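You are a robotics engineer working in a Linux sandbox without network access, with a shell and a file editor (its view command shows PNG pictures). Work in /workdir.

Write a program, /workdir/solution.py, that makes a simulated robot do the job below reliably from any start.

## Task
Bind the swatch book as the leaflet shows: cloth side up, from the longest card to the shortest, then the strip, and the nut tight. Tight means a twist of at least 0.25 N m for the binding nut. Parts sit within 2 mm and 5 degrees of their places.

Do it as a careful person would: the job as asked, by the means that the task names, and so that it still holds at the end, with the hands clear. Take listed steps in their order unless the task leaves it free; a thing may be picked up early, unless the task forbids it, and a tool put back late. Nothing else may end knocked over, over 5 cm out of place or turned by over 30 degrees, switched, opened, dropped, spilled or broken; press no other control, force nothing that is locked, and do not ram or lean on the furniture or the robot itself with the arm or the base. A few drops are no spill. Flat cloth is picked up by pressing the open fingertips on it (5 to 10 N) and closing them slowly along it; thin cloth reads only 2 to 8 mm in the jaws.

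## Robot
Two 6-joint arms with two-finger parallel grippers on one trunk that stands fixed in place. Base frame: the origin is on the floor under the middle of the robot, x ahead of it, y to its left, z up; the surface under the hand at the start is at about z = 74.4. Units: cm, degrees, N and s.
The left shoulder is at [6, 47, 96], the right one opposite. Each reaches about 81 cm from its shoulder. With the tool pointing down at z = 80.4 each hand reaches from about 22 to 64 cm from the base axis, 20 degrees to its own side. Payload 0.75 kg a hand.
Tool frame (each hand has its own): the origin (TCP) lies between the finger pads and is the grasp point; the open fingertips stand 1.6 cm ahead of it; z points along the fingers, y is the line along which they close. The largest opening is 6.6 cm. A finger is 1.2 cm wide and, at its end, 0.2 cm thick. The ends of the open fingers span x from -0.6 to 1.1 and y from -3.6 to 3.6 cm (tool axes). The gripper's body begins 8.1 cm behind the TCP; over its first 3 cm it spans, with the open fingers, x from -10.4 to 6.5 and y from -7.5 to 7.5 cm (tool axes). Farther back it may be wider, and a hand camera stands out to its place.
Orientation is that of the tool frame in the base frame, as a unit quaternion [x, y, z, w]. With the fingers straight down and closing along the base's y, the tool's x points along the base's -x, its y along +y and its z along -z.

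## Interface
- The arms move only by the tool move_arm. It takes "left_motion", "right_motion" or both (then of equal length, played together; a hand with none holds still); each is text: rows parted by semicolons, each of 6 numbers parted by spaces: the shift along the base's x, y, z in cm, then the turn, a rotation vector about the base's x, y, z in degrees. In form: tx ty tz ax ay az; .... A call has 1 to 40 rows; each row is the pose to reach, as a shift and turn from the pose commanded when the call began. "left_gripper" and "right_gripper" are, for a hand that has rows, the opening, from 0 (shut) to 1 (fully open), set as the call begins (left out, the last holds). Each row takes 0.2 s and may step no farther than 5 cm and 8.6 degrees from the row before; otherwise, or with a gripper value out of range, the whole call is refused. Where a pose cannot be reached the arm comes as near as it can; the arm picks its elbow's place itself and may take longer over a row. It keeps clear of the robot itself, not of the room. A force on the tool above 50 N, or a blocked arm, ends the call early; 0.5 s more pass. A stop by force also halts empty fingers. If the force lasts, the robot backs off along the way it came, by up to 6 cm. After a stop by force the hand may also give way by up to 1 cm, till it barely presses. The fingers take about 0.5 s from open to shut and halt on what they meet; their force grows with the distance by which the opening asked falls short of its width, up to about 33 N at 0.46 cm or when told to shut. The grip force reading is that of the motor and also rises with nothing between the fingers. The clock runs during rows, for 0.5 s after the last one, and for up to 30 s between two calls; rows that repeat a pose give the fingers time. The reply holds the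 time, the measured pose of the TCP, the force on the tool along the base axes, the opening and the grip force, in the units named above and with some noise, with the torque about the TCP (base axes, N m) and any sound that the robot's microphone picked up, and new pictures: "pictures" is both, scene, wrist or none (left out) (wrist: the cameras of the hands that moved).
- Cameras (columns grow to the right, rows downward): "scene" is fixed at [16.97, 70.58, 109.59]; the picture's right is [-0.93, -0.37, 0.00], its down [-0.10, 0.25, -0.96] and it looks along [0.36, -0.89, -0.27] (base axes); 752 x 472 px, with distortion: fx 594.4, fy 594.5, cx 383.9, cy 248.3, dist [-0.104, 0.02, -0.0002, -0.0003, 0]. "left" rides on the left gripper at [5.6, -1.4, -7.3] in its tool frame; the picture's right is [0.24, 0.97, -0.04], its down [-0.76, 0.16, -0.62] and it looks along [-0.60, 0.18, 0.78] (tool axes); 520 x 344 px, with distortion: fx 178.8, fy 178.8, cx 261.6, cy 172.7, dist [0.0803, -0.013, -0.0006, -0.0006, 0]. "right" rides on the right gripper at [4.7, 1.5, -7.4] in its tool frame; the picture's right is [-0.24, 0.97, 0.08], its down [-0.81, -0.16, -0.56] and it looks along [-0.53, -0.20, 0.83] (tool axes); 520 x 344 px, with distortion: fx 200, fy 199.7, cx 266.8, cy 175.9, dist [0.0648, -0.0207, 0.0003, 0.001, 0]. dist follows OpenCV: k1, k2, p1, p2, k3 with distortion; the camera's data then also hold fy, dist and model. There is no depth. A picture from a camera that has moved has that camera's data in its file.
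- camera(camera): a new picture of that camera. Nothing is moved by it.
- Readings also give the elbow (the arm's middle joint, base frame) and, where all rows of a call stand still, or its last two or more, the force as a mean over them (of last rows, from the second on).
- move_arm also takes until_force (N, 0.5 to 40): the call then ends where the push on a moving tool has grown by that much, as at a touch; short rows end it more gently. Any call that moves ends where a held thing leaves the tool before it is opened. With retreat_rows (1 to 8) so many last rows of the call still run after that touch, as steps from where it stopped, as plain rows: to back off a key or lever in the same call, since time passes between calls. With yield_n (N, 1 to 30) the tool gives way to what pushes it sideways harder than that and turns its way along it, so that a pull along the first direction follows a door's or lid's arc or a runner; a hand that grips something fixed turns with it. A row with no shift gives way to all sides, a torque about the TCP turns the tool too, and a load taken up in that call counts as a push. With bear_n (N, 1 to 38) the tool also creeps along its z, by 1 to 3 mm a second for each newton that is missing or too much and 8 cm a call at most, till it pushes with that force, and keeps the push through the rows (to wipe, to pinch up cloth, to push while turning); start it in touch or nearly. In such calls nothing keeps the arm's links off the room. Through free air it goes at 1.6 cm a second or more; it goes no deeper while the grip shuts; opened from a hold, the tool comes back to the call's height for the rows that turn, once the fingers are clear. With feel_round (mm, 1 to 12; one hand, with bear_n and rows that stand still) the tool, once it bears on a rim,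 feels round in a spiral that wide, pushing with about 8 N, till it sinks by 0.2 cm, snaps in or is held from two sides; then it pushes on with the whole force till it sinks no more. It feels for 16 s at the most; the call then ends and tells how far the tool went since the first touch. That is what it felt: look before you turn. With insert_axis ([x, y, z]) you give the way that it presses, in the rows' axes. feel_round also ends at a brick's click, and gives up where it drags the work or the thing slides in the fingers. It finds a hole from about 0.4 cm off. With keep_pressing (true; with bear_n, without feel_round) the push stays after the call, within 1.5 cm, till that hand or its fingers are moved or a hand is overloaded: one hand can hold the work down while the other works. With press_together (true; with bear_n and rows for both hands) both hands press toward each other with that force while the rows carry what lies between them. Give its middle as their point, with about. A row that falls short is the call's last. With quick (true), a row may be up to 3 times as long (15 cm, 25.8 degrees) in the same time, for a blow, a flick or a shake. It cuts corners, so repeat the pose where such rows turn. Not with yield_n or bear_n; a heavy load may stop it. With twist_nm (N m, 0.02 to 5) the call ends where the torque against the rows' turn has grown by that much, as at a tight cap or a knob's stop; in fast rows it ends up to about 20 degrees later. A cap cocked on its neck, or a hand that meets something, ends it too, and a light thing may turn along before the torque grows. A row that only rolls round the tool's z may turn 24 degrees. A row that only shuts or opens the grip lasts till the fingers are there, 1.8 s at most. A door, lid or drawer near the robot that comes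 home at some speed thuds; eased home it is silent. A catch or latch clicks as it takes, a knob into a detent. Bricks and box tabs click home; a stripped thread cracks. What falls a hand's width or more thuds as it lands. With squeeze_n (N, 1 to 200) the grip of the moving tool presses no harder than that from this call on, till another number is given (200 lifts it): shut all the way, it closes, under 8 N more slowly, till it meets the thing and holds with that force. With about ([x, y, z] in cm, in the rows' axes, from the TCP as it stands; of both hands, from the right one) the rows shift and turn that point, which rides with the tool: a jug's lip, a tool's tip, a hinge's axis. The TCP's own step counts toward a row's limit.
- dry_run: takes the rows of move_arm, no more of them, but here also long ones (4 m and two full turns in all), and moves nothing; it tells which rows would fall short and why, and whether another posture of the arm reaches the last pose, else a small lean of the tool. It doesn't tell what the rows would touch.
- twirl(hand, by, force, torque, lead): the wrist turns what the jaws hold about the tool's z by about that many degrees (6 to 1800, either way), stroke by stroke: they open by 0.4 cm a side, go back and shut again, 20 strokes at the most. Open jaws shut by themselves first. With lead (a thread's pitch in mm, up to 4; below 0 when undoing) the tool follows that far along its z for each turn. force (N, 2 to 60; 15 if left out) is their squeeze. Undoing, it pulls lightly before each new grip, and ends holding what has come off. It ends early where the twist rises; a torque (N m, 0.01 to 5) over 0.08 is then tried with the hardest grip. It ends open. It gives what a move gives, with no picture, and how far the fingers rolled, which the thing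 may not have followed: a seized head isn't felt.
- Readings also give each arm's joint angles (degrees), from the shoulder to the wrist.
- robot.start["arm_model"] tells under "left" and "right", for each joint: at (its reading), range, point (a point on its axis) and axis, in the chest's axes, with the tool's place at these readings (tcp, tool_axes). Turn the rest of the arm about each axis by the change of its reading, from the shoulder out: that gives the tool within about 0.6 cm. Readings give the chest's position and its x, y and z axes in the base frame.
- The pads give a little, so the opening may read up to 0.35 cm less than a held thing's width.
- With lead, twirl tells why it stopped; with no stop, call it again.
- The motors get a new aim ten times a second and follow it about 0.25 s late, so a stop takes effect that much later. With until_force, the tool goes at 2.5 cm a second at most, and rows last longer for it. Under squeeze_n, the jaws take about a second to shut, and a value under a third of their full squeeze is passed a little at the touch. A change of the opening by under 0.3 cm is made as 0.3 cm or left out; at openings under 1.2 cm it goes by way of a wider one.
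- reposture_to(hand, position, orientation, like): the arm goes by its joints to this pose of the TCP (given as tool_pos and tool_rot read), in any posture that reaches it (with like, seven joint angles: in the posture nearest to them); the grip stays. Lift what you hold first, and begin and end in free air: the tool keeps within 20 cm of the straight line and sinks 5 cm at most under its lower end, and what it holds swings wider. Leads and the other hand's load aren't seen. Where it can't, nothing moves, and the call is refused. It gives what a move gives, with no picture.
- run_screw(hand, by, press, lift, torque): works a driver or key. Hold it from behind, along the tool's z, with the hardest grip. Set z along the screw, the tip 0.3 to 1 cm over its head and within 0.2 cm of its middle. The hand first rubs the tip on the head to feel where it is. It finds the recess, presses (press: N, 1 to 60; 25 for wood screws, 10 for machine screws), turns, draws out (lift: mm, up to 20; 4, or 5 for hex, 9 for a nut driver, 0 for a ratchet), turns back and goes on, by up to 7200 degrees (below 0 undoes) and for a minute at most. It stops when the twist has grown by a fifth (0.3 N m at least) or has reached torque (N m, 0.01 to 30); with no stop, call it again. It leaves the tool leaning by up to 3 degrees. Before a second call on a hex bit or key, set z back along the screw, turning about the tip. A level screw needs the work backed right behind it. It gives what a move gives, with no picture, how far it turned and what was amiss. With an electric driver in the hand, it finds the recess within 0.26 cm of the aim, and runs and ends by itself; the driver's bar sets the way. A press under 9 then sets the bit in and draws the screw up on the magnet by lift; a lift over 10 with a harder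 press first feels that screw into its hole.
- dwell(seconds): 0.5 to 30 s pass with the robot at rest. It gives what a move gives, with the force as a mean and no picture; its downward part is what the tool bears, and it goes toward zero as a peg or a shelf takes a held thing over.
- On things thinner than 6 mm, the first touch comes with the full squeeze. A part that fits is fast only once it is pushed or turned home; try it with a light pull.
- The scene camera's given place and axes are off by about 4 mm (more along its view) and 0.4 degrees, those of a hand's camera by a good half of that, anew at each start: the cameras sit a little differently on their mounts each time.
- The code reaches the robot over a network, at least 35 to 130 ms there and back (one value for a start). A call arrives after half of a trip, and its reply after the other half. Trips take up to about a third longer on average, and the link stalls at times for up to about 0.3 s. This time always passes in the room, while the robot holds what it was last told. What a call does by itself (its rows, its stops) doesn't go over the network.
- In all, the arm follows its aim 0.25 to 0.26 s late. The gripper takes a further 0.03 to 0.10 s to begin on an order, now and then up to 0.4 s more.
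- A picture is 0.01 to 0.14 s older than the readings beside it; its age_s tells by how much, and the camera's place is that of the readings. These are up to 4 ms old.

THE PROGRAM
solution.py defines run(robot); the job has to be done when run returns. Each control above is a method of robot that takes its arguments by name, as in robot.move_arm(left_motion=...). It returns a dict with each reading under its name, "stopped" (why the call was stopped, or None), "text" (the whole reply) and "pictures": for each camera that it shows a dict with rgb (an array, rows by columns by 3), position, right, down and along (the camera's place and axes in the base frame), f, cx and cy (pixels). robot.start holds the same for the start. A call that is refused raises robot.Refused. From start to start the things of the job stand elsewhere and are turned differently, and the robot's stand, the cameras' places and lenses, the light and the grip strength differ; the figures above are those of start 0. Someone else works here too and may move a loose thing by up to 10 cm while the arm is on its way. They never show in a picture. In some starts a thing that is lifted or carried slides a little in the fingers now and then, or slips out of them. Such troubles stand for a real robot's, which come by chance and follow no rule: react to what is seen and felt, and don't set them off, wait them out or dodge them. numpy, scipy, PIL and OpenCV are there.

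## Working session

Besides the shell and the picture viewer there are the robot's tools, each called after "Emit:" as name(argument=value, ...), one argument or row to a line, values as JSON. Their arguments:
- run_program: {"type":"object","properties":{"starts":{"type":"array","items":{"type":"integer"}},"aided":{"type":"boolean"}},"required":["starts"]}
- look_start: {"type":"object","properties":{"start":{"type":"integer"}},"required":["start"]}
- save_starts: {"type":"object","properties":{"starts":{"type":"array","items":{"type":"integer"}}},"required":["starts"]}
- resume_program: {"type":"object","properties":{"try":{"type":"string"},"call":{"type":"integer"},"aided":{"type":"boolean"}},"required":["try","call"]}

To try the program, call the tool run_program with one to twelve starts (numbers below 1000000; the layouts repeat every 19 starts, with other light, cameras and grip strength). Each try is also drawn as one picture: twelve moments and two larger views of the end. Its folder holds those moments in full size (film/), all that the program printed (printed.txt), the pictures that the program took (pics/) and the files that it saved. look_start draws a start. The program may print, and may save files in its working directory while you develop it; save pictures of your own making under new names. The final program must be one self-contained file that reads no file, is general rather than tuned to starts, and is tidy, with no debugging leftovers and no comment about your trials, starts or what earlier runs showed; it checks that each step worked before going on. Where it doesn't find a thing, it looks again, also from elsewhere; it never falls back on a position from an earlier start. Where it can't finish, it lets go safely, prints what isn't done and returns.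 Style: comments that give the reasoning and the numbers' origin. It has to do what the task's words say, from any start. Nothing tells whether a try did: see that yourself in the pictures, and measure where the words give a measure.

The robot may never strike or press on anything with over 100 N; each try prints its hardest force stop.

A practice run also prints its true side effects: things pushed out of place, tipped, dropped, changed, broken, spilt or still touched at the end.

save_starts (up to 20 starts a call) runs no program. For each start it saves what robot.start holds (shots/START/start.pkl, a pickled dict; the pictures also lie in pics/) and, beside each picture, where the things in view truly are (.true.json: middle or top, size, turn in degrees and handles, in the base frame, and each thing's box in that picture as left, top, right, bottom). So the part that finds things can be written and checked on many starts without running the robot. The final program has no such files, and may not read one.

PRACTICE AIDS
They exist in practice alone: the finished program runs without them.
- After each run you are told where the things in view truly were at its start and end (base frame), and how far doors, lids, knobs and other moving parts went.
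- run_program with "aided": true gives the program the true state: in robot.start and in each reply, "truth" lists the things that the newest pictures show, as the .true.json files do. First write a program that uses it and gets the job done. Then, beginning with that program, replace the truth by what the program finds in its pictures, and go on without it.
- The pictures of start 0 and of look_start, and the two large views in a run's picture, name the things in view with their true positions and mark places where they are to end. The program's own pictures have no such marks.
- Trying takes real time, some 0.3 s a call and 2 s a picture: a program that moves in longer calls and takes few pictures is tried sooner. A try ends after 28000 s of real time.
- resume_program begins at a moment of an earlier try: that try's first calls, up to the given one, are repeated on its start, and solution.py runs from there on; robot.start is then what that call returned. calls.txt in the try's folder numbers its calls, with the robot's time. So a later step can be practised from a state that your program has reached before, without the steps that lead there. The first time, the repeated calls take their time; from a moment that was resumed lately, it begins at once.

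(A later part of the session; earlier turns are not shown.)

```bash
cd /workdir; ls runs | tail -12; wc -l src/*.py final.py solution.py; cat dev/x4.py
```

```text
050_start101
050_start102
050_start103
050_start104
050_start99
052_start100
052_start103
053_start100
054_start58
054_start66
054_start70
054_start74
   141 src/p1.py
   181 src/p2.py
   137 src/p3.py
   252 src/p4.py
   304 src/p5.py
   297 src/p6.py
   654 src/p7.py
  1925 final.py
  2068 solution.py
  5959 total
# harness: lay a card in the groove of its rest (flat), then carry on with that card only
def _run(self):
    self.set_up()
    T={}
    rests=[t for n,kw,r in self.robot.log for t in r.get('truth',[]) if t['name']=='card rest']
    for name in ('card 1','card 2'):
        card=self.loose[name]; rest=min(rests,key=lambda t:norm(np.array(t['centre'])-card.T[:3,3]))
        yaw=(rest['yaw']+90)*DEG
        if np.cos(yaw-yaw_of(card.T))<0: yaw+=np.pi
        R=at(*rest['centre'][:2],self.table.z+.5+card.thick,yaw)
        if name=='card 2': break
    x=apply(inv(R),card.T[:3,3])[0]; P=R@at(x)
    G=grasp(card,-card.tail/2,0,np.pi*(np.cos(yaw)>0))
    arm=min(self.arms,key=lambda a:a.strain((card.T@G)[None])[0]+a.strain((P@G)[None])[0]); self.use(arm)
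    self.pick(card,G); self.lift(card); self.lay(card,at(z=1.3)@P); self.search(card); tell(self.robot,'swatch','card rest')
    print('Stopped: harness',six(card.T),self.table.z)
    def lifted(part):
        self.arm.move(at(z=5)@self.arm.tool,step=1.5); self.in_hand(part); tell(self.robot,'swatch','card rest'); raise Hopeless('HARNESS: card lifted')
    self.lift=lifted
    place=work_place(self.back,self.others(self.back),self.arms,self.table)
    global ending_costs
    _e=ending_costs; ending_costs=lambda r,b:_e(r,Part('back',b.scale,place))
    self.persist(card,self.add)
Job.run=_run
```

```bash
cd /workdir; cat src/p6.py
```

```text
# ---------------------------------------------------------------------------------------------------------------------
# Planning. Costs are on the scale of Arm.strain, where 3 is a pose at the very end of the reach.

REGRASP = 4  # laying a part down and taking it anew is a little worse than such a pose
UNREACHABLE = 60  # a pose more than 1 cm beyond the reach
NUT_LEANS = np.arange(-40, 41, 10)  # degrees; at 40 the hand's body is still 1 cm over the table
SKEW = 8  # degrees of sideways lean: they add up to 3 cm of reach, and the lower finger just clears a card's rest


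def distances(mask):
    """For each cell of a map with 2 cells per cm, the distance to the nearest cell outside the mask."""
    return cv2.distanceTransform(mask.astype(np.uint8), cv2.DIST_L2, 5) / 2


class Table:
    """Maps, 2 cells per cm, of the room on the table and of how high things may stand."""

    def __init__(self, views, back, loose):
        self.z = back.T[2, 3] - back.thick
        self.points = grid(MAP_LOW, MAP_HIGH, self.z, 2)
        self.gaps = np.full(self.points.shape[:2], np.inf)  # to where any loose part lies or lay
        self.update(views, back, loose)

    def update(self, views, back, loose):
        def measure(view, points):
            colours = view.colours(points)
            return np.dstack([unevenness(colours), np.ptp(np.log(colours + 15), axis=-1), colours.mean(-1)])

        x = self.points[:, 0, 0]
        gaps = self.gaps = np.min([self.gaps] + [part.gap(self.points) for part in loose], 0)
        edge, tint, light = np.moveaxis(consensus(views, self.points, measure), -1, 0)
        # Bare table is plain and grey, in light or shadow, and there is some under the back.
        bare = (edge < .14) & (tint < .18) & (np.abs(light / TABLE_GREY - 1) < .5)
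        for part in loose:
            bare &= part.gap(self.points) > 0
        bare |= back.gap(self.points) < 1.2
        # Blank paper looks like table. The leaflets stand beyond the parts, behind their own lower edge.
        far = x > x[(gaps < 3).any(1)].max()
        bare[far] = np.minimum.accumulate(bare[far])
        # Grey floor looks like it too, so only patches with 50 square cm near the parts count.
        count, patch = cv2.connectedComponents(bare.astype(np.uint8), connectivity=4)
        bare &= (np.bincount(patch[gaps < 9], minlength=count) > 200)[patch]
        self.room = distances(bare) - distances(~bare)
        # Unknown things may rise as steeply as a leaflet. The rests are low, and before the table is nothing.
        self.heights = np.where(gaps < 4, 2., np.minimum(3 - 2 * self.room, gaps - 2))
        self.heights[bare | ~np.maximum.accumulate(bare)] = 0

    @staticmethod
    def read(values, points):
        cell = np.clip((2 * (points[..., :2] - MAP_LOW)).round().astype(int), 0, np.subtract(values.shape, 1))
        return values[cell[..., 0], cell[..., 1]]

    def clearance(self, part, places, others):
        """The least room round a part at each of these places."""
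        room = np.min([self.room] + [other.gap(self.points) - 1 for other in others], 0)
        marks = [[x, y, 0] for x in np.linspace(part.tail, part.head, 2 + int(part.length / 2.5))
                 for y in (-part.half, 0, part.half)]
        return self.read(room, apply(places, marks)).min(-1)

    def places(self, part, others):
        """Poses in which the part can lie on the table: the roomiest of each block of 3 cm, 3 cm and 3 turns."""
        step = 6 if part.kind in ('card', 'back') else 10
        shifts = grid((20, -54), (65, 54), self.z + part.thick, 1).reshape(15, 3, 36, 3, 3).swapaxes(1, 2)
        found = []
        for yaws in np.arange(0, 360, step).reshape(-1, 3):
            T = np.tile([at(yaw=yaw * DEG) for yaw in yaws], (15 * 36, 9, 1, 1, 1))
            T[..., :3, 3] = shifts.reshape(-1, 9, 1, 3)
            T = T.reshape(-1, 27, 4, 4)
            room = self.clearance(part, T, others)
            found.append(T[np.arange(len(T)), room.argmax(1)][room.max(1) > -.6])
        return np.concatenate(found)

    def crowding(self, tools, others):
        """A cost of tool poses for how deep the hand's body would dip into what stands about, or into the platform."""
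        heights = self.heights.copy()
        for back in (part for part in others if part.kind == 'back'):
            heights[back.gap(self.points) < .5] = 2
            heights[norm(self.points - back.T[:3, 3]) < 3] = back.thick + POST_HEIGHT * back.scale
        body = apply(tools, HAND)
        dip = np.maximum(self.z + self.read(heights, body) + .5 - body[..., 2], 0).max(-1)
        return 3 * dip + 30 * np.maximum((PLATFORM - body[..., ::2]).min(-1), 0).max(-1)


def grasp(part, back=0., lean=0., turn=0., skew=0.):
    """The tool's pose in the part's frame: `back` behind the holes, leaning, turned, and skewed toward one finger.

    The back is taken by its post, above the pins, and the others by their edges. The fingertips reach `bite` past the
    middle of what they hold: with strip and nut so little that they stay off the table, also when leaning.
    """
    if part.kind == 'back':
        height, bite = (POST_HEIGHT - .9) * part.scale, .8
    elif part.kind == 'card':
        height, bite = -part.thick / 2, .55
    elif part.kind == 'nut':
        height, bite = -NUT_MIDDLE * part.scale, .55 - .5 * abs(np.sin(lean))
    else:
        height, bite = -part.thick / 2, part.thick / 2 - .1 - .5 * abs(np.sin(lean))
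    bite += part.half * abs(np.sin(skew)) / 2  # half of what the higher finger loses
    return (at(-back, 0, height, turn) @ pose(turn=(skew, 0, 0)) @ pitch(lean) @ FLIP
            @ at(-PAD / 2 if part.kind == 'nut' else -PAD, 0, bite - TIP))


def span(part, G):
    """The part's width between the fingers, and the opening to come down with."""
    if part.kind == 'back':
        return POST_WIDTH * part.scale, 1.9
    width = 2 * (part.half if abs(G[1, 1]) > .7 else part.head)
    return width, min(width + 1.3, OPENING)


def fingertips(tool, opening):
    """The outer corners of both fingertips."""
    return apply(tool, [[x, side * (opening / 2 + .3), TIP] for x in (-.25, .8) for side in (1, -1)])


def tightness(room):
    """A cost of having less than 2 cm of room. The maps draw things up to 0.6 cm too large, so that much may lack."""
    return np.where(room > -.6, np.maximum(2 - room, 0) ** 2, np.inf)


def jostle(part, tips, others):
    """A cost of fingertips that come down close to other parts, or where they were stopped before."""
    gaps = [other.gap(tips) for other in others] + [norm(tips - point) - .6 for snag in part.snags for point in snag]
    return 3 * np.clip(.6 - np.array(gaps), 0, 1.5).max(-1).sum(0)


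class Routes:
    """All ways to bring a part somewhere, directly or by laying it on the table and taking it anew.

    Costs are arrays by (place, arm, grasp).
    """

    def __init__(self, part, others, arms, table, skews=(0,)):
        self.part, self.arms, self.table = part, arms, table
        backs = np.linspace(.3, -part.tail - 1, int(part.length / 2.4) + 1) if part.kind == 'card' else [0]
        turns = {'card': (0, 180), 'strip': (0, 90, 180, 270), 'nut': range(0, 360, 30),
                 'back': (0, 60, 90, 120, 180, 240, 270, 300)}[part.kind]
        leans = {'back': np.arange(-42, 43, 7), 'nut': NUT_LEANS}.get(part.kind, np.arange(-42, 43, 6))
        back, lean, turn, skew = np.reshape(np.meshgrid(backs, leans, turns, skews), (4, -1))
        self.grasps = np.array([grasp(part, *g) for g in zip(back, lean * DEG, turn * DEG, skew * DEG)])
        own = (lean / 20) ** 2 + (skew / 4) ** 2  # an upright grasp is the surest
        # On the bare table a leaning finger gets only a corner on a card's edge, and a skewed hand misses one edge.
        flat = (lean / 5) ** 2 * (part.kind == 'card') + skew ** 2
        # A card is threaded held at its holes, with the camera ahead of it. The nut is put on upright.
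        barred = {'card': (back > 1) | (turn > 0), 'nut': lean != 0}.get(part.kind, False) | (skew != 0)
        # From a leaning hand the book is seen at a glancing angle, or not at all.
        self.final = np.where(barred, np.inf, (lean / 12) ** 2 * (part.kind != 'back'))
        tips = np.array([fingertips(part.T @ G, span(part, G)[1]) for G in self.grasps])
        self.first = self.effort(part.T[None], others)[0] + own + jostle(part, tips, others)
        if part.snags:  # something is in the way, so open table is the likeliest place to get down
            self.first += np.clip(-2 * table.read(table.room, tips).min(-1), 0, 2 * REGRASP)
        if part.T[2, 3] < table.z + 1.2:
            self.first += flat
        self.places = table.places(part, [other for other in others if other.kind != 'back'])
        self.laying = self.effort(self.places, others)
        detour = norm(self.places[:, :3, 3] - part.T[:3, 3]) / 30
        self.taking = self.laying + own + flat + REGRASP + detour[:, None, None]

    def effort(self, places, others):
        costs = []
        for some in np.array_split(places, len(places) // 200 + 1):  # in batches, to spare memory
            tools = some[:, None] @ self.grasps
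            crowding = self.table.crowding(tools, others)
            costs.append(np.stack([arm.strain(tools) + crowding for arm in self.arms], 1))
        return np.concatenate(costs)

    def best(self, ending, others):
        """The cheapest route, given the costs of ending by (goal, arm, grasp).

        Returns its cost and its first leg: the arm, the grasp, and the place on the table or else the goal's number.
        """
        room = tightness(self.table.clearance(self.part, self.places, others))
        # Work backward from the end, through up to two stops.
        ahead = direct = ending.min(0) + self.final
        for _ in range(2):
            via = self.laying + (room + (self.taking + ahead).min((1, 2)))[:, None, None]
            ahead = np.minimum(direct, via.min(0))
        a, g = np.unravel_index((self.first + ahead).argmin(), ahead.shape)
        place = self.places[via[:, a, g].argmin()] if ahead[a, g] < direct[a, g] else None
        return (self.first + ahead)[a, g], self.arms[a], self.grasps[g], place, ending[:, a, g].argmin()


def righting(nut, others, arms, table):
    """Plan a quarter turn for a nut that lies on its top or its rim. Arrays are by the grasp's (lean, turn).

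    Taken with the hand leaning 40 degrees one way and laid down leaning the other way, it tips onto the next face.
    Where the hand can't lean so far, it first brings the nut to where it can.
    Returns the arm, the grasp, the tool's upright pose at the new place, and the nut's pose there.
    """
    upright = copy.copy(nut)
    upright.T = faces(nut, nut.T)[0]
    routes = Routes(upright, others, arms, table)
    tools = routes.grasps.reshape(len(NUT_LEANS), -1, 4, 4)
    grasps = inv(nut.T) @ upright.T @ tools
    laid = tools[::-1] @ inv(grasps)
    quarters = tilt_of(laid) / (90 * DEG)
    face = quarters.round().astype(int)
    # The fingers must close on the wheel's rim, and the nut must be let go nearly flat on a face.
    ahead = np.where((np.abs(grasps[..., 2, 1]) < .25) & (np.abs(quarters - face) < .2), 3 * REGRASP * quarters, np.inf)
    # It may roll, so it gets twice the usual room. The hand sweeps wide, so it stays near the low rests.
    room = (tightness(table.clearance(nut, routes.places, others) / 2)
            + table.read(table.gaps, routes.places[:, :3, 3]) / 2)
    places = routes.taking.reshape(-1, len(arms), *face.shape).max(2) + room[:, None, None]
    costs = routes.first.reshape(-1, *face.shape) + places.min(0)[:, None] + ahead
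    a, lean, turn = np.unravel_index(costs.argmin(), costs.shape)
    middles = np.array([THICK['nut'] - NUT_MIDDLE, NUT_RADIUS, NUT_MIDDLE]) * nut.scale  # over the table, by face
    place = at(z=middles[face[lean, turn]] - middles[0]) @ routes.places[places[:, a, turn].argmin()]
    print('righting %.1f' % costs.min(), arms[a].name, lean, turn, '%.2f' % quarters[lean, turn], six(place))  #DBG
    return arms[a], grasps[lean, turn], place @ tools[len(tools) // 2, turn], place @ laid[lean, turn]


def way_out(card, others, arms, table):
    """Plan a push along a card's length to open table.

    Returns the arm, the tool's pose with the shut fingertips on the ground behind the card, and the way to push.
    """
    flat, lengths, plans = level(card.T), np.arange(2, 30), []  # a rest is under 30 cm long
    for sense, rear, front in ((1, card.tail, card.head), (-1, card.head, card.tail)):
        behind = rear - 1.4 * sense  # half a finger's width, and room for it to lean
        places = flat @ np.array([at(sense * length) for length in lengths])
        path = apply(flat, [[x, 0, 0] for x in (behind, *(front + sense * lengths))])
        room = table.read(table.room, path)
        # The way ends at another part, and where it would leave open table again.
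        barred = np.any([other.gap(path) < .5 for other in others], 0) | (room < 0) & (np.maximum.accumulate(room) > 0)
        still_in = np.maximum(card.length - np.cumsum(room[1:] > 0), 0)
        costs = still_in + lengths / 10 + 3 * np.clip(1 - room[1:], 0, 1) + UNREACHABLE * (np.cumsum(barred)[1:] > 0)
        ground = apply(card.T, [[rear, y, -card.thick] for y in (card.half, -card.half)])[:, 2].min()
        for lean, turn in product(range(-36, 37, 12), (0, np.pi)):
            start = flat @ grasp(card, -behind, lean * DEG, turn)
            start = at(z=ground - fingertips(start, 0)[:, 2].min()) @ start
            tools = np.r_[[start], places @ inv(flat) @ start]
            own = costs + (lean / 20) ** 2 + jostle(card, fingertips(start, 0), others)
            for arm in arms:
                total = own + np.maximum.accumulate(arm.strain(tools) + table.crowding(tools, others))[1:]
                plans.append((total.min(), arm, start, (places[total.argmin()] - flat)[:3, 3]))
    print('way out', [(round(p[0], 1), p[1].name, p[3].round()) for p in sorted(plans, key=lambda p: p[0])[:2]])  #DBG
    return min(plans, key=lambda plan: plan[0])[1:]


def seats(part, back):
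    """The part's poses at the tip of the post, in the back's frame."""
    count = {'card': 1, 'strip': 2, 'nut': 12}[part.kind]
    return np.array([at(0, 0, POST_HEIGHT * back.scale + part.thick, 2 * np.pi * i / count) for i in range(count)])


def holds(back, places, helper, turner, table):
    """Poses of the shut fingertips on the tail of the longest card, and their costs by (place, pose).

    The hand leans away from the nut. It stands a little to that side of the tail which the nut's turning draws away.
    """
    options = np.array([at(-14.5 * back.scale, .3 - 1.5 * np.sin(yaw), THICK['card'], yaw) @ pitch(-lean * DEG)
                        @ at(yaw=turn) @ FLIP @ at(-PAD, 0, -TIP)
                        for yaw in np.arange(-105, 106, 15) * DEG for lean in (15, 25, 33) for turn in (0, np.pi)])
    tools = places[:, None] @ options
    # Seen from above, the two forearms stay 20 cm apart where they can; 15 is what wrists and hands need.
    shares = np.array([[.7], [.85], [1]])
    mine = helper.shoulder + shares * helper.wrist(tools)[:, :, None]
    other = turner.shoulder + shares * (places[:, None, None, :3, 3] - turner.shoulder)
    apart = norm((mine[:, :, None] - other[:, :, :, None])[..., :2]).min((2, 3))
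    sweep = norm(apply(options, HAND)[..., :2]).min(1) - RAIL
    room = np.minimum(apart / 2 - 8, sweep - 1.3)
    return options, helper.strain(tools) + table.crowding(tools, []) + tightness(room) + .2 * np.maximum(5 - room, 0)


def upright_strain(arm, places):
    return arm.strain(places[:, None] @ np.array([at(z=3, yaw=yaw) @ FLIP for yaw in (0, np.pi)])).min(1)


def screwing_cost(back, places, turner, helper, table):
    """Costs of tightening the nut at these places of the book."""
    cramp = 3 * np.maximum(PLATFORM[0] + RAIL - places[:, 0, 3], 0)
    return upright_strain(turner, places) + cramp + holds(back, places, helper, turner, table)[1].min(1)


def ending_costs(routes, back):
    """Costs of bringing a part onto the post, by (seat, arm, grasp). The nut is then turned on to its next seat."""
    costs = routes.effort(back.T @ at(z=back.stack - POST_HEIGHT * back.scale) @ seats(routes.part, back), [])
    return np.maximum(costs, np.roll(costs, 1, 0)) if routes.part.kind == 'nut' else costs


def work_place(back, loose, arms, table):
    """Where the back should lie so that the whole job costs least."""
    own = Routes(back, loose, arms, table)
    routes = [Routes(part, [other for other in loose if other is not part], arms, table) for part in loose]
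    places = np.r_[back.T[None], own.places]
    either = np.max([upright_strain(arm, places) for arm in arms], 0)
    fixed = (np.minimum(screwing_cost(back, places, *arms, table), screwing_cost(back, places, *arms[::-1], table))
             + np.r_[0, tightness(table.clearance(back, own.places, loose))])
    # Planning all routes is slow, so it is done only for the present place and the 30 that promise most.
    totals = {}
    for k in {0, *np.argsort(fixed + np.minimum(either, 4))[:30]}:
        moved = Part('back', back.scale, places[k])
        costs = [r.best(ending_costs(r, moved), [moved] + loose[i + 1:])[0] for i, r in enumerate(routes)]
        totals[k] = sum(costs) + fixed[k] + (k and own.best(own.effort(places[k][None], []), loose)[0] + REGRASP)
    return places[min(totals, key=totals.get)]
```

```bash
cd /workdir; cat src/p7.py
```

```text
# ---------------------------------------------------------------------------------------------------------------------
# The job

# Poses (x, y, z, turn, lean) from which the left hand sees its half of the reach; the right hand's are mirrored. The
# last three are lower and turned, which tells the errors of the wrist's joints apart.
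SURVEY = ((26, 36, 96, 0, 0), (40, 38, 96, 0, 0), (49, 26, 96, 0, 12), (46, 10, 95, -15, 15), (36, 0, 94, 0, 0),
          (24, 10, 94, 0, 0), (38, 14, 88, 60, 15), (36, 18, 88, -80, -15), (40, 20, 89, -160, 0))
SQUEEZE = 20  # enough to carry the longest card level by its head
# Twists of the nut: clear of the torque's noise of 0.04; what the task asks for; and that with half as much to spare.
SNUG, TIGHT, FIRM = .12, .25, .38
LONG, SHORT = 120 * DEG, 30 * DEG  # strokes for a loose nut and for a snug one
HOLD_FORCE = 14  # FIRM needs 2.6 N of friction at the tail: a push of 9 N with poor pads, and 5 N lost in the joints


class Job:
    def __init__(self, robot):
        self.robot = robot
        self.arms = [Arm(robot, name) for name in ('right', 'left')]
        self.arm = self.arms[0]  # the one at work
        self.back, self.table = None, None
        self.loose = {}  # the parts not yet on the book, by name
        self.undone = ORDER + ['tightening']
        # Of the nut: whether its last stroke met a twist, the torques while it ran freely, and the twists after that.
        self.snug, self.frictions, self.twists = False, [], []

    # Moving about

    @staticmethod
    def parked(arm):
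        return at(24, 34 * arm.side, 96) @ DOWN

    def rise(self, arm, height=8):
        """Bring the fingertips to a height over the table. At 8 cm a sagging card still clears the post."""
        gap = self.table.z + height + TIP - arm.tool[2, 3] if self.table else 0
        if gap > 1:
            arm.move(at(z=gap) @ arm.tool, step=1.5)

    def travel(self, arm, goal, height=8, **options):
        """Go over everything on the table to a pose."""
        self.rise(arm, height)
        gap = max(self.table.z + height + TIP - goal[2, 3], 0)
        arm.swing(at(z=gap) @ goal, **options)
        if gap:
            arm.move(goal)

    def park(self, arm):
        if norm((arm.tool - self.parked(arm))[:3, 3]) > 3:
            self.rise(arm)
            arm.swing(self.parked(arm))

    def use(self, arm):
        """One arm works at a time; the other waits aside."""
        self.park(self.other(arm))
        self.arm = arm

    def other(self, arm):
        return self.arms[arm is self.arms[0]]

    # Looking

    def survey(self, shift=0.):
        """Pictures of the whole table. A shift gives other points of view."""
        views = []
        for arm in self.arms:
            self.use(arm)
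            self.rise(arm)
            for x, y, z, yaw, lean in SURVEY:
                arm.move(at(x + shift, (y - shift) * arm.side, z, yaw * arm.side * DEG) @ pitch(-lean * DEG) @ DOWN,
                         opening=OPENING)
                views.append(arm.look())
        return views

    def set_up(self):
        """Calibrate the arms on the scene itself, then find the parts and the room on the table."""
        views = [View(arm, self.robot.start['pictures'][arm.name]) for arm in self.arms]
        for arm in self.arms:
            arm.reposture(self.parked(arm))
        views += self.survey()
        for arm in self.arms:
            find_fingers(arm, [v for v in views if v.arm is arm])
        # Most features are on the cards and their rests, so that is the median height.
        z = np.median(calibrate(self.arms, views, match_views(views, TABLE_GUESS + REST))[:, 2])
        for arm in self.arms:
            balance_colours(arm, [v for v in views if v.arm is arm], z - REST - THICK['card'])
        for shift in (0, 3, -3):
            views += self.survey(shift) if shift else []
            self.back = find_back(views, z - REST)
            found = find_parts(views, z, self.back.scale) if self.back else {}
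            if len(found) == len(ORDER):
                self.loose = {name: found[name] for name in ORDER}
                self.table = Table(views, self.back, self.others(self.back))
                learn_colours(self.others(None), views)
                return
        raise Hopeless('not all parts were found')

    def others(self, part):
        return [other for other in [self.back, *self.loose.values()] if other is not part]

    def track(self, part, view):
        """Bring a lying part's pose up to date, unless it is hidden. One picture tells little about its height."""
        if part is self.back:
            part.T = at(z=self.table.z + part.thick - part.T[2, 3]) @ part.T
        if view.sees(apply(part.T, part.edges(apply(inv(part.T), view.eye))[:, :3])).mean() < .12:
            print('  hidden', part.name)  #DBG
            return
        T, share = refit(part, part.T, [view], LYING)
        print('  track', part.name, six(inv(part.T) @ T)[[0, 1, 2, 5]], '%.2f' % share)  #DBG
        # What is found far from a loose part's place may be its neighbour, if their rest was moved.
        if share < FOUND or part is not self.back and norm((T - part.T)[:3, 3]) > 1.2:
            snap(part.name + ' lost', view, [part])  #DBG
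            raise Lost(part)
        part.T = squared(T)

    def in_hand(self, part):
        """Measure how the part sits in the fingers. Returns the view, with what the part hides ruled out."""
        view = self.arm.look()
        # Between the pads it can slide along x and z and swing about y.
        spread, pads = [.3, .1, .2, .02, .1, .03], view.tool @ at(PAD, 0, 1)
        if part.kind == 'nut':
            # It is too small to show its tilt or its distance, so it is taken to slide the way that its weight pulls.
            spread, pads = [.03, .1, .2, .002, .002, 1e-4], level(pads)
        T, share = refit(part, view.tool @ part.held, [view], spread, pads)
        print('  hand', six(inv(view.tool @ part.held) @ T), '%.2f' % share, self.arm.width)  #DBG
        if share < FOUND:
            snap(part.name + ' not in hand', view, [part])  #DBG
            raise Failed('the %s is not seen in the hand' % part.name)
        part.T, part.held = T, inv(view.tool) @ T
        view.hide(part.corners(), 4)
        return view

    def look_round(self, point):
        """Pictures of a place from four sides, as near to that as the better placed arm gets."""
        arm = min(self.arms, key=lambda a: norm(a.shoulder - point) - 6 * (a is self.arm))
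        self.use(arm)
        outward = point - arm.shoulder
        centre = at(*point[:2], self.table.z + 14, np.arctan2(outward[1], outward[0]) + 40 * DEG * arm.side)
        views = []
        for x, y in ((-7, -6), (-7, 6), (0, 5), (0, -5)):
            self.travel(arm, centre @ at(x, y) @ pitch(-12 * DEG) @ DOWN, 12, opening=OPENING)  # over the platform
            views.append(arm.look())
        return views

    def perches(self, part):
        """Poses of a part that has fallen onto the post: seated, or caught by the side pins with its tail down."""
        back = self.back
        gap = (POST_HEIGHT - CATCH if part.kind == 'nut' else PIN_HEIGHT) * back.scale - back.stack
        tilt = np.arctan(gap / part.tail) * (part.kind == 'card')
        seat = back.T @ at(z=back.stack + part.thick)
        return [seat] + [seat @ at(z=gap, yaw=yaw * DEG) @ pitch(tilt) for yaw in range(-60, 61, 10)]

    def locate(self, views):
        """Bring all poses up to date. Returns the parts that these views don't show."""
        missing, seen = self.others(None), None
        for anywhere in (False, True):
            for part in missing[:]:
                taken = [other.T for other in self.loose.values() if other not in missing]
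                if not anywhere:
                    guesses = [part.T] + (faces(part, part.T) if part.kind == 'nut' else [])
                    T = best_match(part, guesses, views, taken, .65)
                elif part is self.back:
                    T = find_book(part, views, self.table.z + part.thick)
                else:
                    seen = seen or all_sightings(views, self.table.z + REST, part.scale)
                    guesses = [part.T] + self.perches(part) + sighted_poses(part, seen, views, taken)
                    guesses += rolled_poses(part, views, self.table.z) if part.kind == 'nut' else []
                    T = best_match(part, guesses, views, taken, .5)
                if anywhere: print('search', part.name, T is not None and six(T), '%.2f' % getattr(part, 'share', 0))  #DBG
                if T is not None:
                    part.T = T
                    missing.remove(part)
                    if anywhere: snap(part.name + ' found', nearest_views(views, T[:3, 3])[0], [part])  #DBG
        return missing

    def search(self, part):
        """After a mishap, find a part and all else anew: a rest may have been moved with all that lies on it."""
        views = self.look_round(part.T[:3, 3])
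        for shift in (0, 3, -3):
            views += self.survey(shift)
            missing = self.locate(views)
            if part not in missing and self.back not in missing:
                self.table.update(views, self.back, self.others(self.back))
                return
        raise Hopeless('the %s is nowhere to be seen' % missing[0].name)

    # Handling

    def floor(self, part, points):
        """The height of what lies under a part at these points."""
        bottom = part.corners()[:, 2].min()
        tops = [bottom if bottom < self.table.z + .8 else self.table.z]  # a rest's board is 0.5 cm thick
        under = [(other, other.T) for other in self.others(part)]
        under += [(layer, self.back.T @ at(z=layer.height)) for layer in self.back.layers]
        return max(tops + [T[2, 3] for other, T in under
                           if other.gap(points, T).min() < .5 and T[2, 3] < part.T[2, 3] - .2])

    def pick(self, part, G):
        """Come down on a part in steps, measuring it anew at each, and shut the fingers on it."""
        arm, (width, opening) = self.arm, span(part, G)
        self.travel(arm, at(z=6) @ part.T @ G, opening=opening)
        for height in (3, 1.9 if part is self.back else 1.4):
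            self.track(part, arm.look())
            arm.move(at(z=height) @ part.T @ G)
        self.track(part, arm.look())
        snap(part.name + ' hover', View(arm, arm.reply['pictures'][arm.name]), [part])  #DBG
        # Where a card lies flat on something, the fingertips stop just over that and then press on it lightly.
        goal = part.T @ G
        tips = fingertips(goal, width)
        lack = max(self.floor(part, tips) - tips[:, 2].min() - .15, 0) * (part.kind == 'card')
        goal = at(z=lack) @ goal
        arm.settle(at(z=.35) @ goal, (.2, .1, .2), 3)
        arm.move(goal, step=1, learn=False)
        print('  err', six(inv(goal) @ arm.tool)[:3], arm.reply[arm.name + '_force'], 'lack %.2f' % lack)  #DBG
        if arm.tool[2, 3] > goal[2, 3] + .45:  # more than the arm ever trails in free air
            part.snags.append(fingertips(goal, opening))
            raise Failed('the fingers did not get down beside the ' + part.name)
        arm.grip(0, 6, squeeze_n=SQUEEZE)
        if not width - .4 < arm.width < width + .3:  # the pads give by up to 0.35 cm
            part.snags.append(fingertips(goal, opening)[:1])
            raise Failed('the fingers missed the ' + part.name)
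        part.held = inv(arm.tool) @ part.T

    def lift(self, part):
        self.arm.move(at(z=5) @ self.arm.tool, step=1.5)
        self.in_hand(part)
        snap(part.name + ' lifted', View(self.arm, self.arm.reply['pictures'][self.arm.name]), [part])  #DBG

    def let_go(self, part):
        self.arm.grip(self.arm.width + .9)
        part.held = None
        self.arm.move(at(z=5) @ self.arm.tool, step=1.5)

    def lay(self, part, T):
        """Put a held part down on the table. Unseen in the hand, it is taken to sit as it last did."""
        arm = self.arm
        self.travel(arm, at(z=5) @ T @ inv(part.held), 12 if part is self.back else 8)  # the back's tail hangs low
        with suppress(Failed):
            self.in_hand(part)
        goal = T @ inv(part.held)
        goal = at(z=max(self.table.z - fingertips(goal, arm.width)[:, 2].min(), 0)) @ goal
        arm.move(at(z=1.5) @ goal)
        arm.move(at(z=.05) @ goal, step=.5, learn=False)
        part.T = at(*(arm.tool @ part.held - T)[:2, 3]) @ T
        self.let_go(part)

    def over_post(self, part, seat, z, x=0.):
        """The tool's pose that has the held part's underside z over the tip of the post."""
        return self.back.T @ at(x, 0, z) @ seat @ inv(part.held)

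    def above(self, part, seat):
        """How far the held part's underside is over the tip of the post."""
        return (inv(self.back.T @ seat) @ self.arm.tool @ part.held)[2, 3]

    def sight(self, part):
        """Measure the held part and the book in one picture, so that the camera's errors cancel."""
        self.track(self.back, self.in_hand(part))

    def thread(self, part, seat):
        """Peck at the post till the middle hole takes it. The soft arm bears a miss with under 10 N.

        Force readings are too coarse to feel a miss, but the height tells it. Before each peck the part is held 2 cm
        short of the post, where it doesn't hide the book's head.
        """
        arm = self.arm
        self.travel(arm, self.over_post(part, seat, 2.5, -4))
        self.sight(part)
        x, shifts = 0, cycle((0, .17, -.17))
        for _ in range(8):
            arm.move(self.over_post(part, seat, .9, -2))
            self.sight(part)
            arm.move(self.over_post(part, seat, .7, x))
            arm.settle(self.over_post(part, seat, .3, x), (.07, .07, .2), 4)
            for depth in (-.5, -.9):
                arm.move(self.over_post(part, seat, depth, x), step=.25, learn=False)
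                print('  peck', (inv(self.back.T @ seat) @ arm.tool @ part.held)[:3, 3], arm.reply[arm.name + '_force'])  #DBG
                if not -.5 < self.above(part, seat) < -.1:  # plainly on, or plainly not
                    break
            self.sight(part)
            snap(part.name + ' pecked', View(arm, arm.reply['pictures'][arm.name]), [part, self.back]); compare(self, part)  #DBG
            if self.nut_holds(part) if part.kind == 'nut' else self.on_post(part) and self.above(part, seat) < -.45:
                return
            # A miss that looks like a hit is the camera's error. It looks along the book, so try before and beyond.
            if norm(apply(inv(self.back.T), part.T[:3, 3])[:2] - (x, 0)) < .14:
                x = next(shifts)
            arm.move(at(z=.9 - self.above(part, seat)) @ arm.tool, learn=False)
        raise Failed('the %s did not go onto the post' % part.name)

    def nut_holds(self, nut):
        """Start the thread with a short turn and pull lightly: a nut that has caught takes the book's head along."""
< truncated lines 291-355 >
... .1, .004, .004, .05])
        snap(part.name + ' seat', views[0], [part, back])  #DBG
        if share < FOUND:
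            raise Lost(back)
        back.T = level(T)
        compare(self, part)  #DBG

    def get_clear(self, part):
        """Free the hand: what it holds is left on the post if it is over the tip, and else put on the table."""
        arm, back = self.arm, self.back
        arm.grip(None)
        if part.held is not None:
            part.T = arm.tool @ part.held
            threaded = self.on_post(part) and self.above(part, seats(part, back)[0]) < -.2
            if threaded or arm.width < .15:
                part.held = None
        if part.held is None:
            arm.grip(max(arm.width + .9, 2))
        self.rise(arm, 10)
        # A stop leaves the aims uncertain.
        for each in self.arms:
            each.reposture(each.reading)
        if part.held is not None:
            self.put_down(part)

    def put_down(self, part):
        """Lay a held part on a near and roomy place."""
        others = self.others(part)
        places = self.table.places(part, others)
        tools = places @ inv(part.held)
        costs = (self.arm.strain(tools) + self.table.crowding(tools, others)
                 + tightness(self.table.clearance(part, places, others)) + norm(places[:, :3, 3] - part.T[:3, 3]) / 30)
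        self.lay(part, places[costs.argmin()])

    def take(self, part, place=None):
        """Plan a part's way to the post or to a place, and pick it up for the first leg of that way.

        Returns where on the table that leg ends, if it does, and else the number of the seat to make for.
        """
        others = self.others(part)
        for skews in ((0,), (0, SKEW, -SKEW)):  # the wider choice is slow to plan, and only for what lies far out
            routes = Routes(part, others, self.arms, self.table, skews)
            ending = ending_costs(routes, self.back) if place is None else routes.effort(place[None], [])
            cost, arm, G, via, goal = routes.best(ending, others)
            if cost < 3 * REGRASP:
                break
        print(part.name, 'leg %.1f' % cost, arm.name, six(G @ FLIP), via is not None and six(via), 'call', len(self.robot.log))  #DBG
        if cost > UNREACHABLE:
            raise Failed('the %s is out of reach' % part.name)
        self.use(arm)
        self.pick(part, G)
        return via, goal

    def shift_book(self, place):
        """One leg of the back's way to its work place. Tells whether it is there."""
        via, _ = self.take(self.back, place)
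        self.lift(self.back)
        self.lay(self.back, place if via is None else via)
        return via is None

    def tip_over(self, nut):
        """Turn a fallen nut toward upright and see how it lies then. The hand leans only on the spot."""
        nut.T = max(faces(nut, nut.T), key=lambda T: T[:3, 2] @ nut.T[:3, 2])
        arm, G, over, T = righting(nut, self.others(nut), self.arms, self.table)
        self.use(arm)
        self.pick(nut, G)
        self.lift(nut)
        self.travel(arm, at(z=8) @ over)
        self.lay(nut, T)
        self.search(nut)

    def slide_out(self, card):
        """Push a card to where the fingers have room, as from between a rest's rails, and see how it lies then."""
        arm, start, way = way_out(card, self.others(card), self.arms, self.table)
        card.snags.append(fingertips(start, 0))
        self.use(arm)
        self.travel(arm, at(z=4) @ start, opening=0)
        self.track(card, arm.look())
        arm.settle(at(z=REST) @ start, (.2, .2, .2), 3)
        arm.move(at(z=-.3) @ start, step=.5, learn=False)
        ground = (arm.tool - start)[2, 3]
        print('  ground %.2f' % ground, arm.reply[arm.name + '_force'], six(start)); snap('push', arm.look(), [card])  #DBG
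        if ground > .45:
            raise Failed('the fingers did not get down behind the ' + card.name)
        # The fingertips go 1 mm over the ground, lest they drag the rest along. Short moves keep them level.
        for share in np.linspace(0, 1, int(norm(way) / 3) + 2):
            arm.move(at(*share * way[:2], ground + .1) @ start, step=.7, learn=False)
            print('  slide %.2f' % ((arm.tool - start)[2, 3] - ground), arm.reply[arm.name + '_force']); snap('push', arm.look())  #DBG
        card.T = at(*way) @ card.T
        self.search(card)
        tell(self.robot, 'swatch', 'card rest')  #DBG

    def add(self, part):
        """One leg of a part's way onto the book. Tells whether it is seated."""
        if part.kind == 'nut' and fallen(part.T):
            self.tip_over(part)
            return False
        if self.on_post(part) and self.seated(part):
            return True
        if part.kind == 'card' and len(part.snags) % 3 == 2 and not self.on_post(part):  # after two failed grasps
            self.slide_out(part)
            return False
        via, goal = self.take(part)
        if self.on_post(part):  # it hangs there askew and needs only to be lowered
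            seat = min(seats(part, self.back), key=lambda T: norm(rotvec(inv(self.back.T @ T) @ part.T)))
        else:
            self.lift(part)
            if via is not None:
                self.lay(part, via)
                return False
            seat = seats(part, self.back)[goal]
            self.thread(part, seat)
        if part.kind == 'nut':
            part.T = self.arm.tool @ part.held
        else:
            self.lower(part, seat)
            part.T = self.back.T @ at(0, 0, self.back.stack + part.thick, yaw_of(seat))
        self.let_go(part)
        self.inspect(part)
        return self.seated(part)

    def persist(self, part, step):
        """Repeat a step till it tells that it is through. After a mishap, find again whatever may have moved."""
        mishap = False
        for _ in range(12):
            try:
                if mishap:
                    self.get_clear(part)
                    self.search(part)
                    mishap = False
                if step(part):
                    return
            except (Failed, self.robot.Refused) as error:
                print('Trying again:', error)
                tell(self.robot, 'swatch', 'binding'); print('call', len(self.robot.log))  #DBG
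                mishap = True
        self.get_clear(part)
        raise Hopeless('the %s could not be dealt with' % part.name)

    # The nut

    def hold_book(self, helper):
        """Press the shut fingertips on the book's tail so that it can't turn with the nut."""
        options, costs = holds(self.back, self.back.T[None], helper, self.other(helper), self.table)
        H = options[costs.argmin()]
        print('hold %.1f' % costs.min(), six(H @ FLIP))  #DBG
        self.use(helper)
        self.travel(helper, at(z=4) @ self.back.T @ H, opening=0)
        self.track(self.back, helper.look())
        helper.settle(at(z=1) @ self.back.T @ H, (.2, .2, .2))
        for z in np.arange(-.4, -2, -.3):
            goal = at(z=z) @ self.back.T @ H
            helper.move(goal, step=.3, learn=False)
            print('  press', z, helper.tool[:3, 3] - goal[:3, 3], helper.reply[helper.name + '_force'])  #DBG
            if helper.reply[helper.name + '_force'][2] > HOLD_FORCE:
                break
        # The table would be 0.7 cm lower.
        if not -.25 < (helper.tool - self.back.T @ H)[2, 3] < .8:
            raise Failed('the holding hand did not meet the book')

    def stroke_starts(self, arm, nut):
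        """The rolls at which long and short strokes begin. Both keep the motor block away from the holding hand."""
        step = 15 * DEG
        rolls, long, short = np.arange(-11, 12) * step, round(LONG / step), round(SHORT / step)
        q = arm.joints_for(self.back.T @ at(z=nut.height) @ grasp(nut))
        tools = np.array([arm.true_pose(np.r_[q[:5], roll]) for roll in rolls])
        apart = norm(apply(tools, HAND)[:, :, None] - apply(self.other(arm).tool, HAND)).min((1, 2))
        merit = apart - self.table.crowding(tools, [])
        i = np.argmax([merit[i:i + long + 1].min() for i in range(len(rolls) - long)])
        # A tight nut rolls out between pads that slip, unless that way lies along the book, where it is held.
        across = np.abs(tools[:, :3, 1] @ self.back.T[:3, 0])
        j = np.argmax([min(*merit[min(i, j):max(i + long, j + short) + 1], 6) - 5 * across[j + short // 2]
                       for j in range(len(rolls) - short)])
        print('  rolls', rolls[[i, j]] / DEG, merit.round(), '%.2f' % across[j + 1])  #DBG
        return rolls[i], rolls[j]

    def round_nut(self, arm, nut, roll):
        """The tool's pose with the fingers round the nut and the wrist at this roll."""
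        T = self.back.T @ at(z=nut.height)
        return T @ grasp(nut, turn=arm.joints_for(T @ grasp(nut))[5] - roll)

    def grip_nut(self, arm, nut, roll):
        """Roll the open hand back, see that the book is still held, and take the nut with the hardest grip."""
        helper = self.other(arm)
        arm.roll(roll - arm.q[5])
        view = arm.look()
        view.hide(np.r_[apply(helper.tool, HAND), fingertips(helper.tool, 0)], 3)
        self.track(self.back, view)
        print('  holder', apply(inv(self.back.T) @ helper.tool, [PAD, 0, TIP]))  #DBG
        if abs(apply(inv(self.back.T) @ helper.tool, [PAD, 0, TIP])[1]) > HALF * self.back.scale - .2:
            raise Failed('the book slides from under the holding hand')
        # Strokes about one fixed axis centre a loose nut by themselves; a hand that followed it would walk the book
        # away. A snug nut is taken anew each time, with the middle of the pads.
        goal = self.round_nut(arm, nut, roll) @ at(-PAD / 2 * self.snug)
        nut.T = self.back.T @ at(z=nut.height); print('  off', apply(inv(goal), arm.tool[:3, 3]), six(self.back.T)[[0, 1, 5]]); (self.snug or not self.frictions) and snap('stroke', view, [self.back])  #DBG
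        if np.any(np.abs(apply(inv(goal), arm.tool[:3, 3])) > (.15 if self.snug else .45, .45, .25)):
            arm.settle(goal, (.12, .12, .12), 4)
            arm.relax()
            print('  settled', apply(inv(goal), arm.tool[:3, 3])); compare(self, nut)  #DBG
        arm.grip(0, 2, squeeze_n=200)
        if abs(arm.width - span(nut, FLIP)[0]) > .45:
            raise Failed('the fingers missed the nut')

    def spin(self, arm, nut):
        """A long stroke. Near the strip it goes by quarters. Returns the twist beyond the wrist's own friction."""
        steps = 1 if nut.height > self.back.stack + .4 else 4
        for _ in range(steps):
            self.frictions.append(arm.roll(LONG / steps))
            nut.height = max(nut.height - PITCH * LONG / steps / (2 * np.pi), self.back.stack)
            twist = self.frictions[-1] - np.median(self.frictions)
            if twist > SNUG:
                break
        print('  spin', np.array(self.frictions[-steps:]) - np.median(self.frictions), '%.2f' % np.median(self.frictions), arm.width)  #DBG
        return twist

    def wrench(self, arm):
        """A short stroke. Slipping pads catch and let go by turns, so its twist is that of its two best readings."""
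        twists = [0]
        for _ in range(6):
            twists.append(arm.roll(SHORT / 6) - np.median(self.frictions))
            twist = np.mean(sorted(twists)[-2:])
            if twist >= FIRM:
                break
        print('  twists', np.array(twists[1:]), arm.width, nut_angle(self.robot))  #DBG
        self.twists.append(twist)
        return twist

    def run_down(self, arm, nut):
        """Turn the nut clockwise, stroke by stroke, till it is tight."""
        (long, short), opening = self.stroke_starts(arm, nut), span(nut, FLIP)[1]
        arm.roll(long - arm.q[5])
        self.travel(arm, at(z=2.5) @ self.round_nut(arm, nut, long), opening=opening)
        # The thread has room for about 7 turns. The limits allow for several times the strokes that those take.
        while len(self.frictions) < 100 and len(self.twists) < 16:
            self.grip_nut(arm, nut, short if self.snug else long)
            self.snug = (self.wrench(arm) if self.snug else self.spin(arm, nut)) > SNUG
            arm.grip(opening, 1 + self.snug)
            if sum(twist >= FIRM for twist in self.twists) >= 2:
                return
            if sum(twist >= SNUG for twist in self.twists) >= 6:
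                break
        # The pads slip before the nut is firm. Brisk strokes get a little more out of its flats.
        for _ in range(4):
            self.grip_nut(arm, nut, short)
            arm.roll(SHORT)
            print('  twists brisk', arm.width, nut_angle(self.robot))  #DBG
            arm.grip(opening, 2)
        if sum(twist >= TIGHT for twist in self.twists) < 2:
            raise Hopeless('the nut does not get tight')

    def tighten(self, back):
        """Screw the nut down while the other hand holds the book. Tells whether it is seen to sit on the strip."""
        nut = back.layers[-1]
        arm = min(self.arms, key=lambda a: screwing_cost(back, back.T[None], a, self.other(a), self.table)[0])
        try:
            self.hold_book(self.other(arm))
            self.run_down(arm, nut)
        finally:
            arm.grip(span(nut, FLIP)[1])
            self.park(arm)
            self.use(arm)
        nut.T = back.T @ at(z=nut.height)
        self.inspect(nut)
        print('  nut over strip %.2f' % (nut.T[2, 3] - back.T[2, 3] - back.stack))  #DBG
        return self.on_post(nut) and nut.T[2, 3] < back.T[2, 3] + back.stack + .4

    def run(self):
        self.set_up()
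        back = self.back
        place = work_place(back, self.others(back), self.arms, self.table)
        if not np.allclose(place, back.T):
            self.persist(back, lambda _: self.shift_book(place))
        for name in ORDER:
            part = self.loose[name]
            part.height = part.thick + ((POST_HEIGHT - CATCH) * back.scale if name == 'nut' else back.stack)
            self.persist(part, self.add)
            back.layers.append(self.loose.pop(name))
            self.undone.remove(name)
        self.persist(back, self.tighten)

    def withdraw(self):
        """Put down whatever is still held and take both hands away."""
        for part in self.others(None):
            if part.held is not None:
                with suppress(Failed, self.robot.Refused):
                    self.get_clear(part)
        for arm in (self.arm, self.other(self.arm)):
            with suppress(Failed, self.robot.Refused):
                self.park(arm)


def run(robot):
    job = Job(robot)
    try:
        job.run()
        print('The swatch book is bound.')
    except Exception as error:  # whatever it was, the hands must still let go safely
        if not isinstance(error, (Hopeless, Failed, robot.Refused)): import traceback; print(traceback.format_exc())  #DBG
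        print('Stopped: %s. Not done: %s.' % (error, ', '.join(job.undone)))
    job.withdraw()
```

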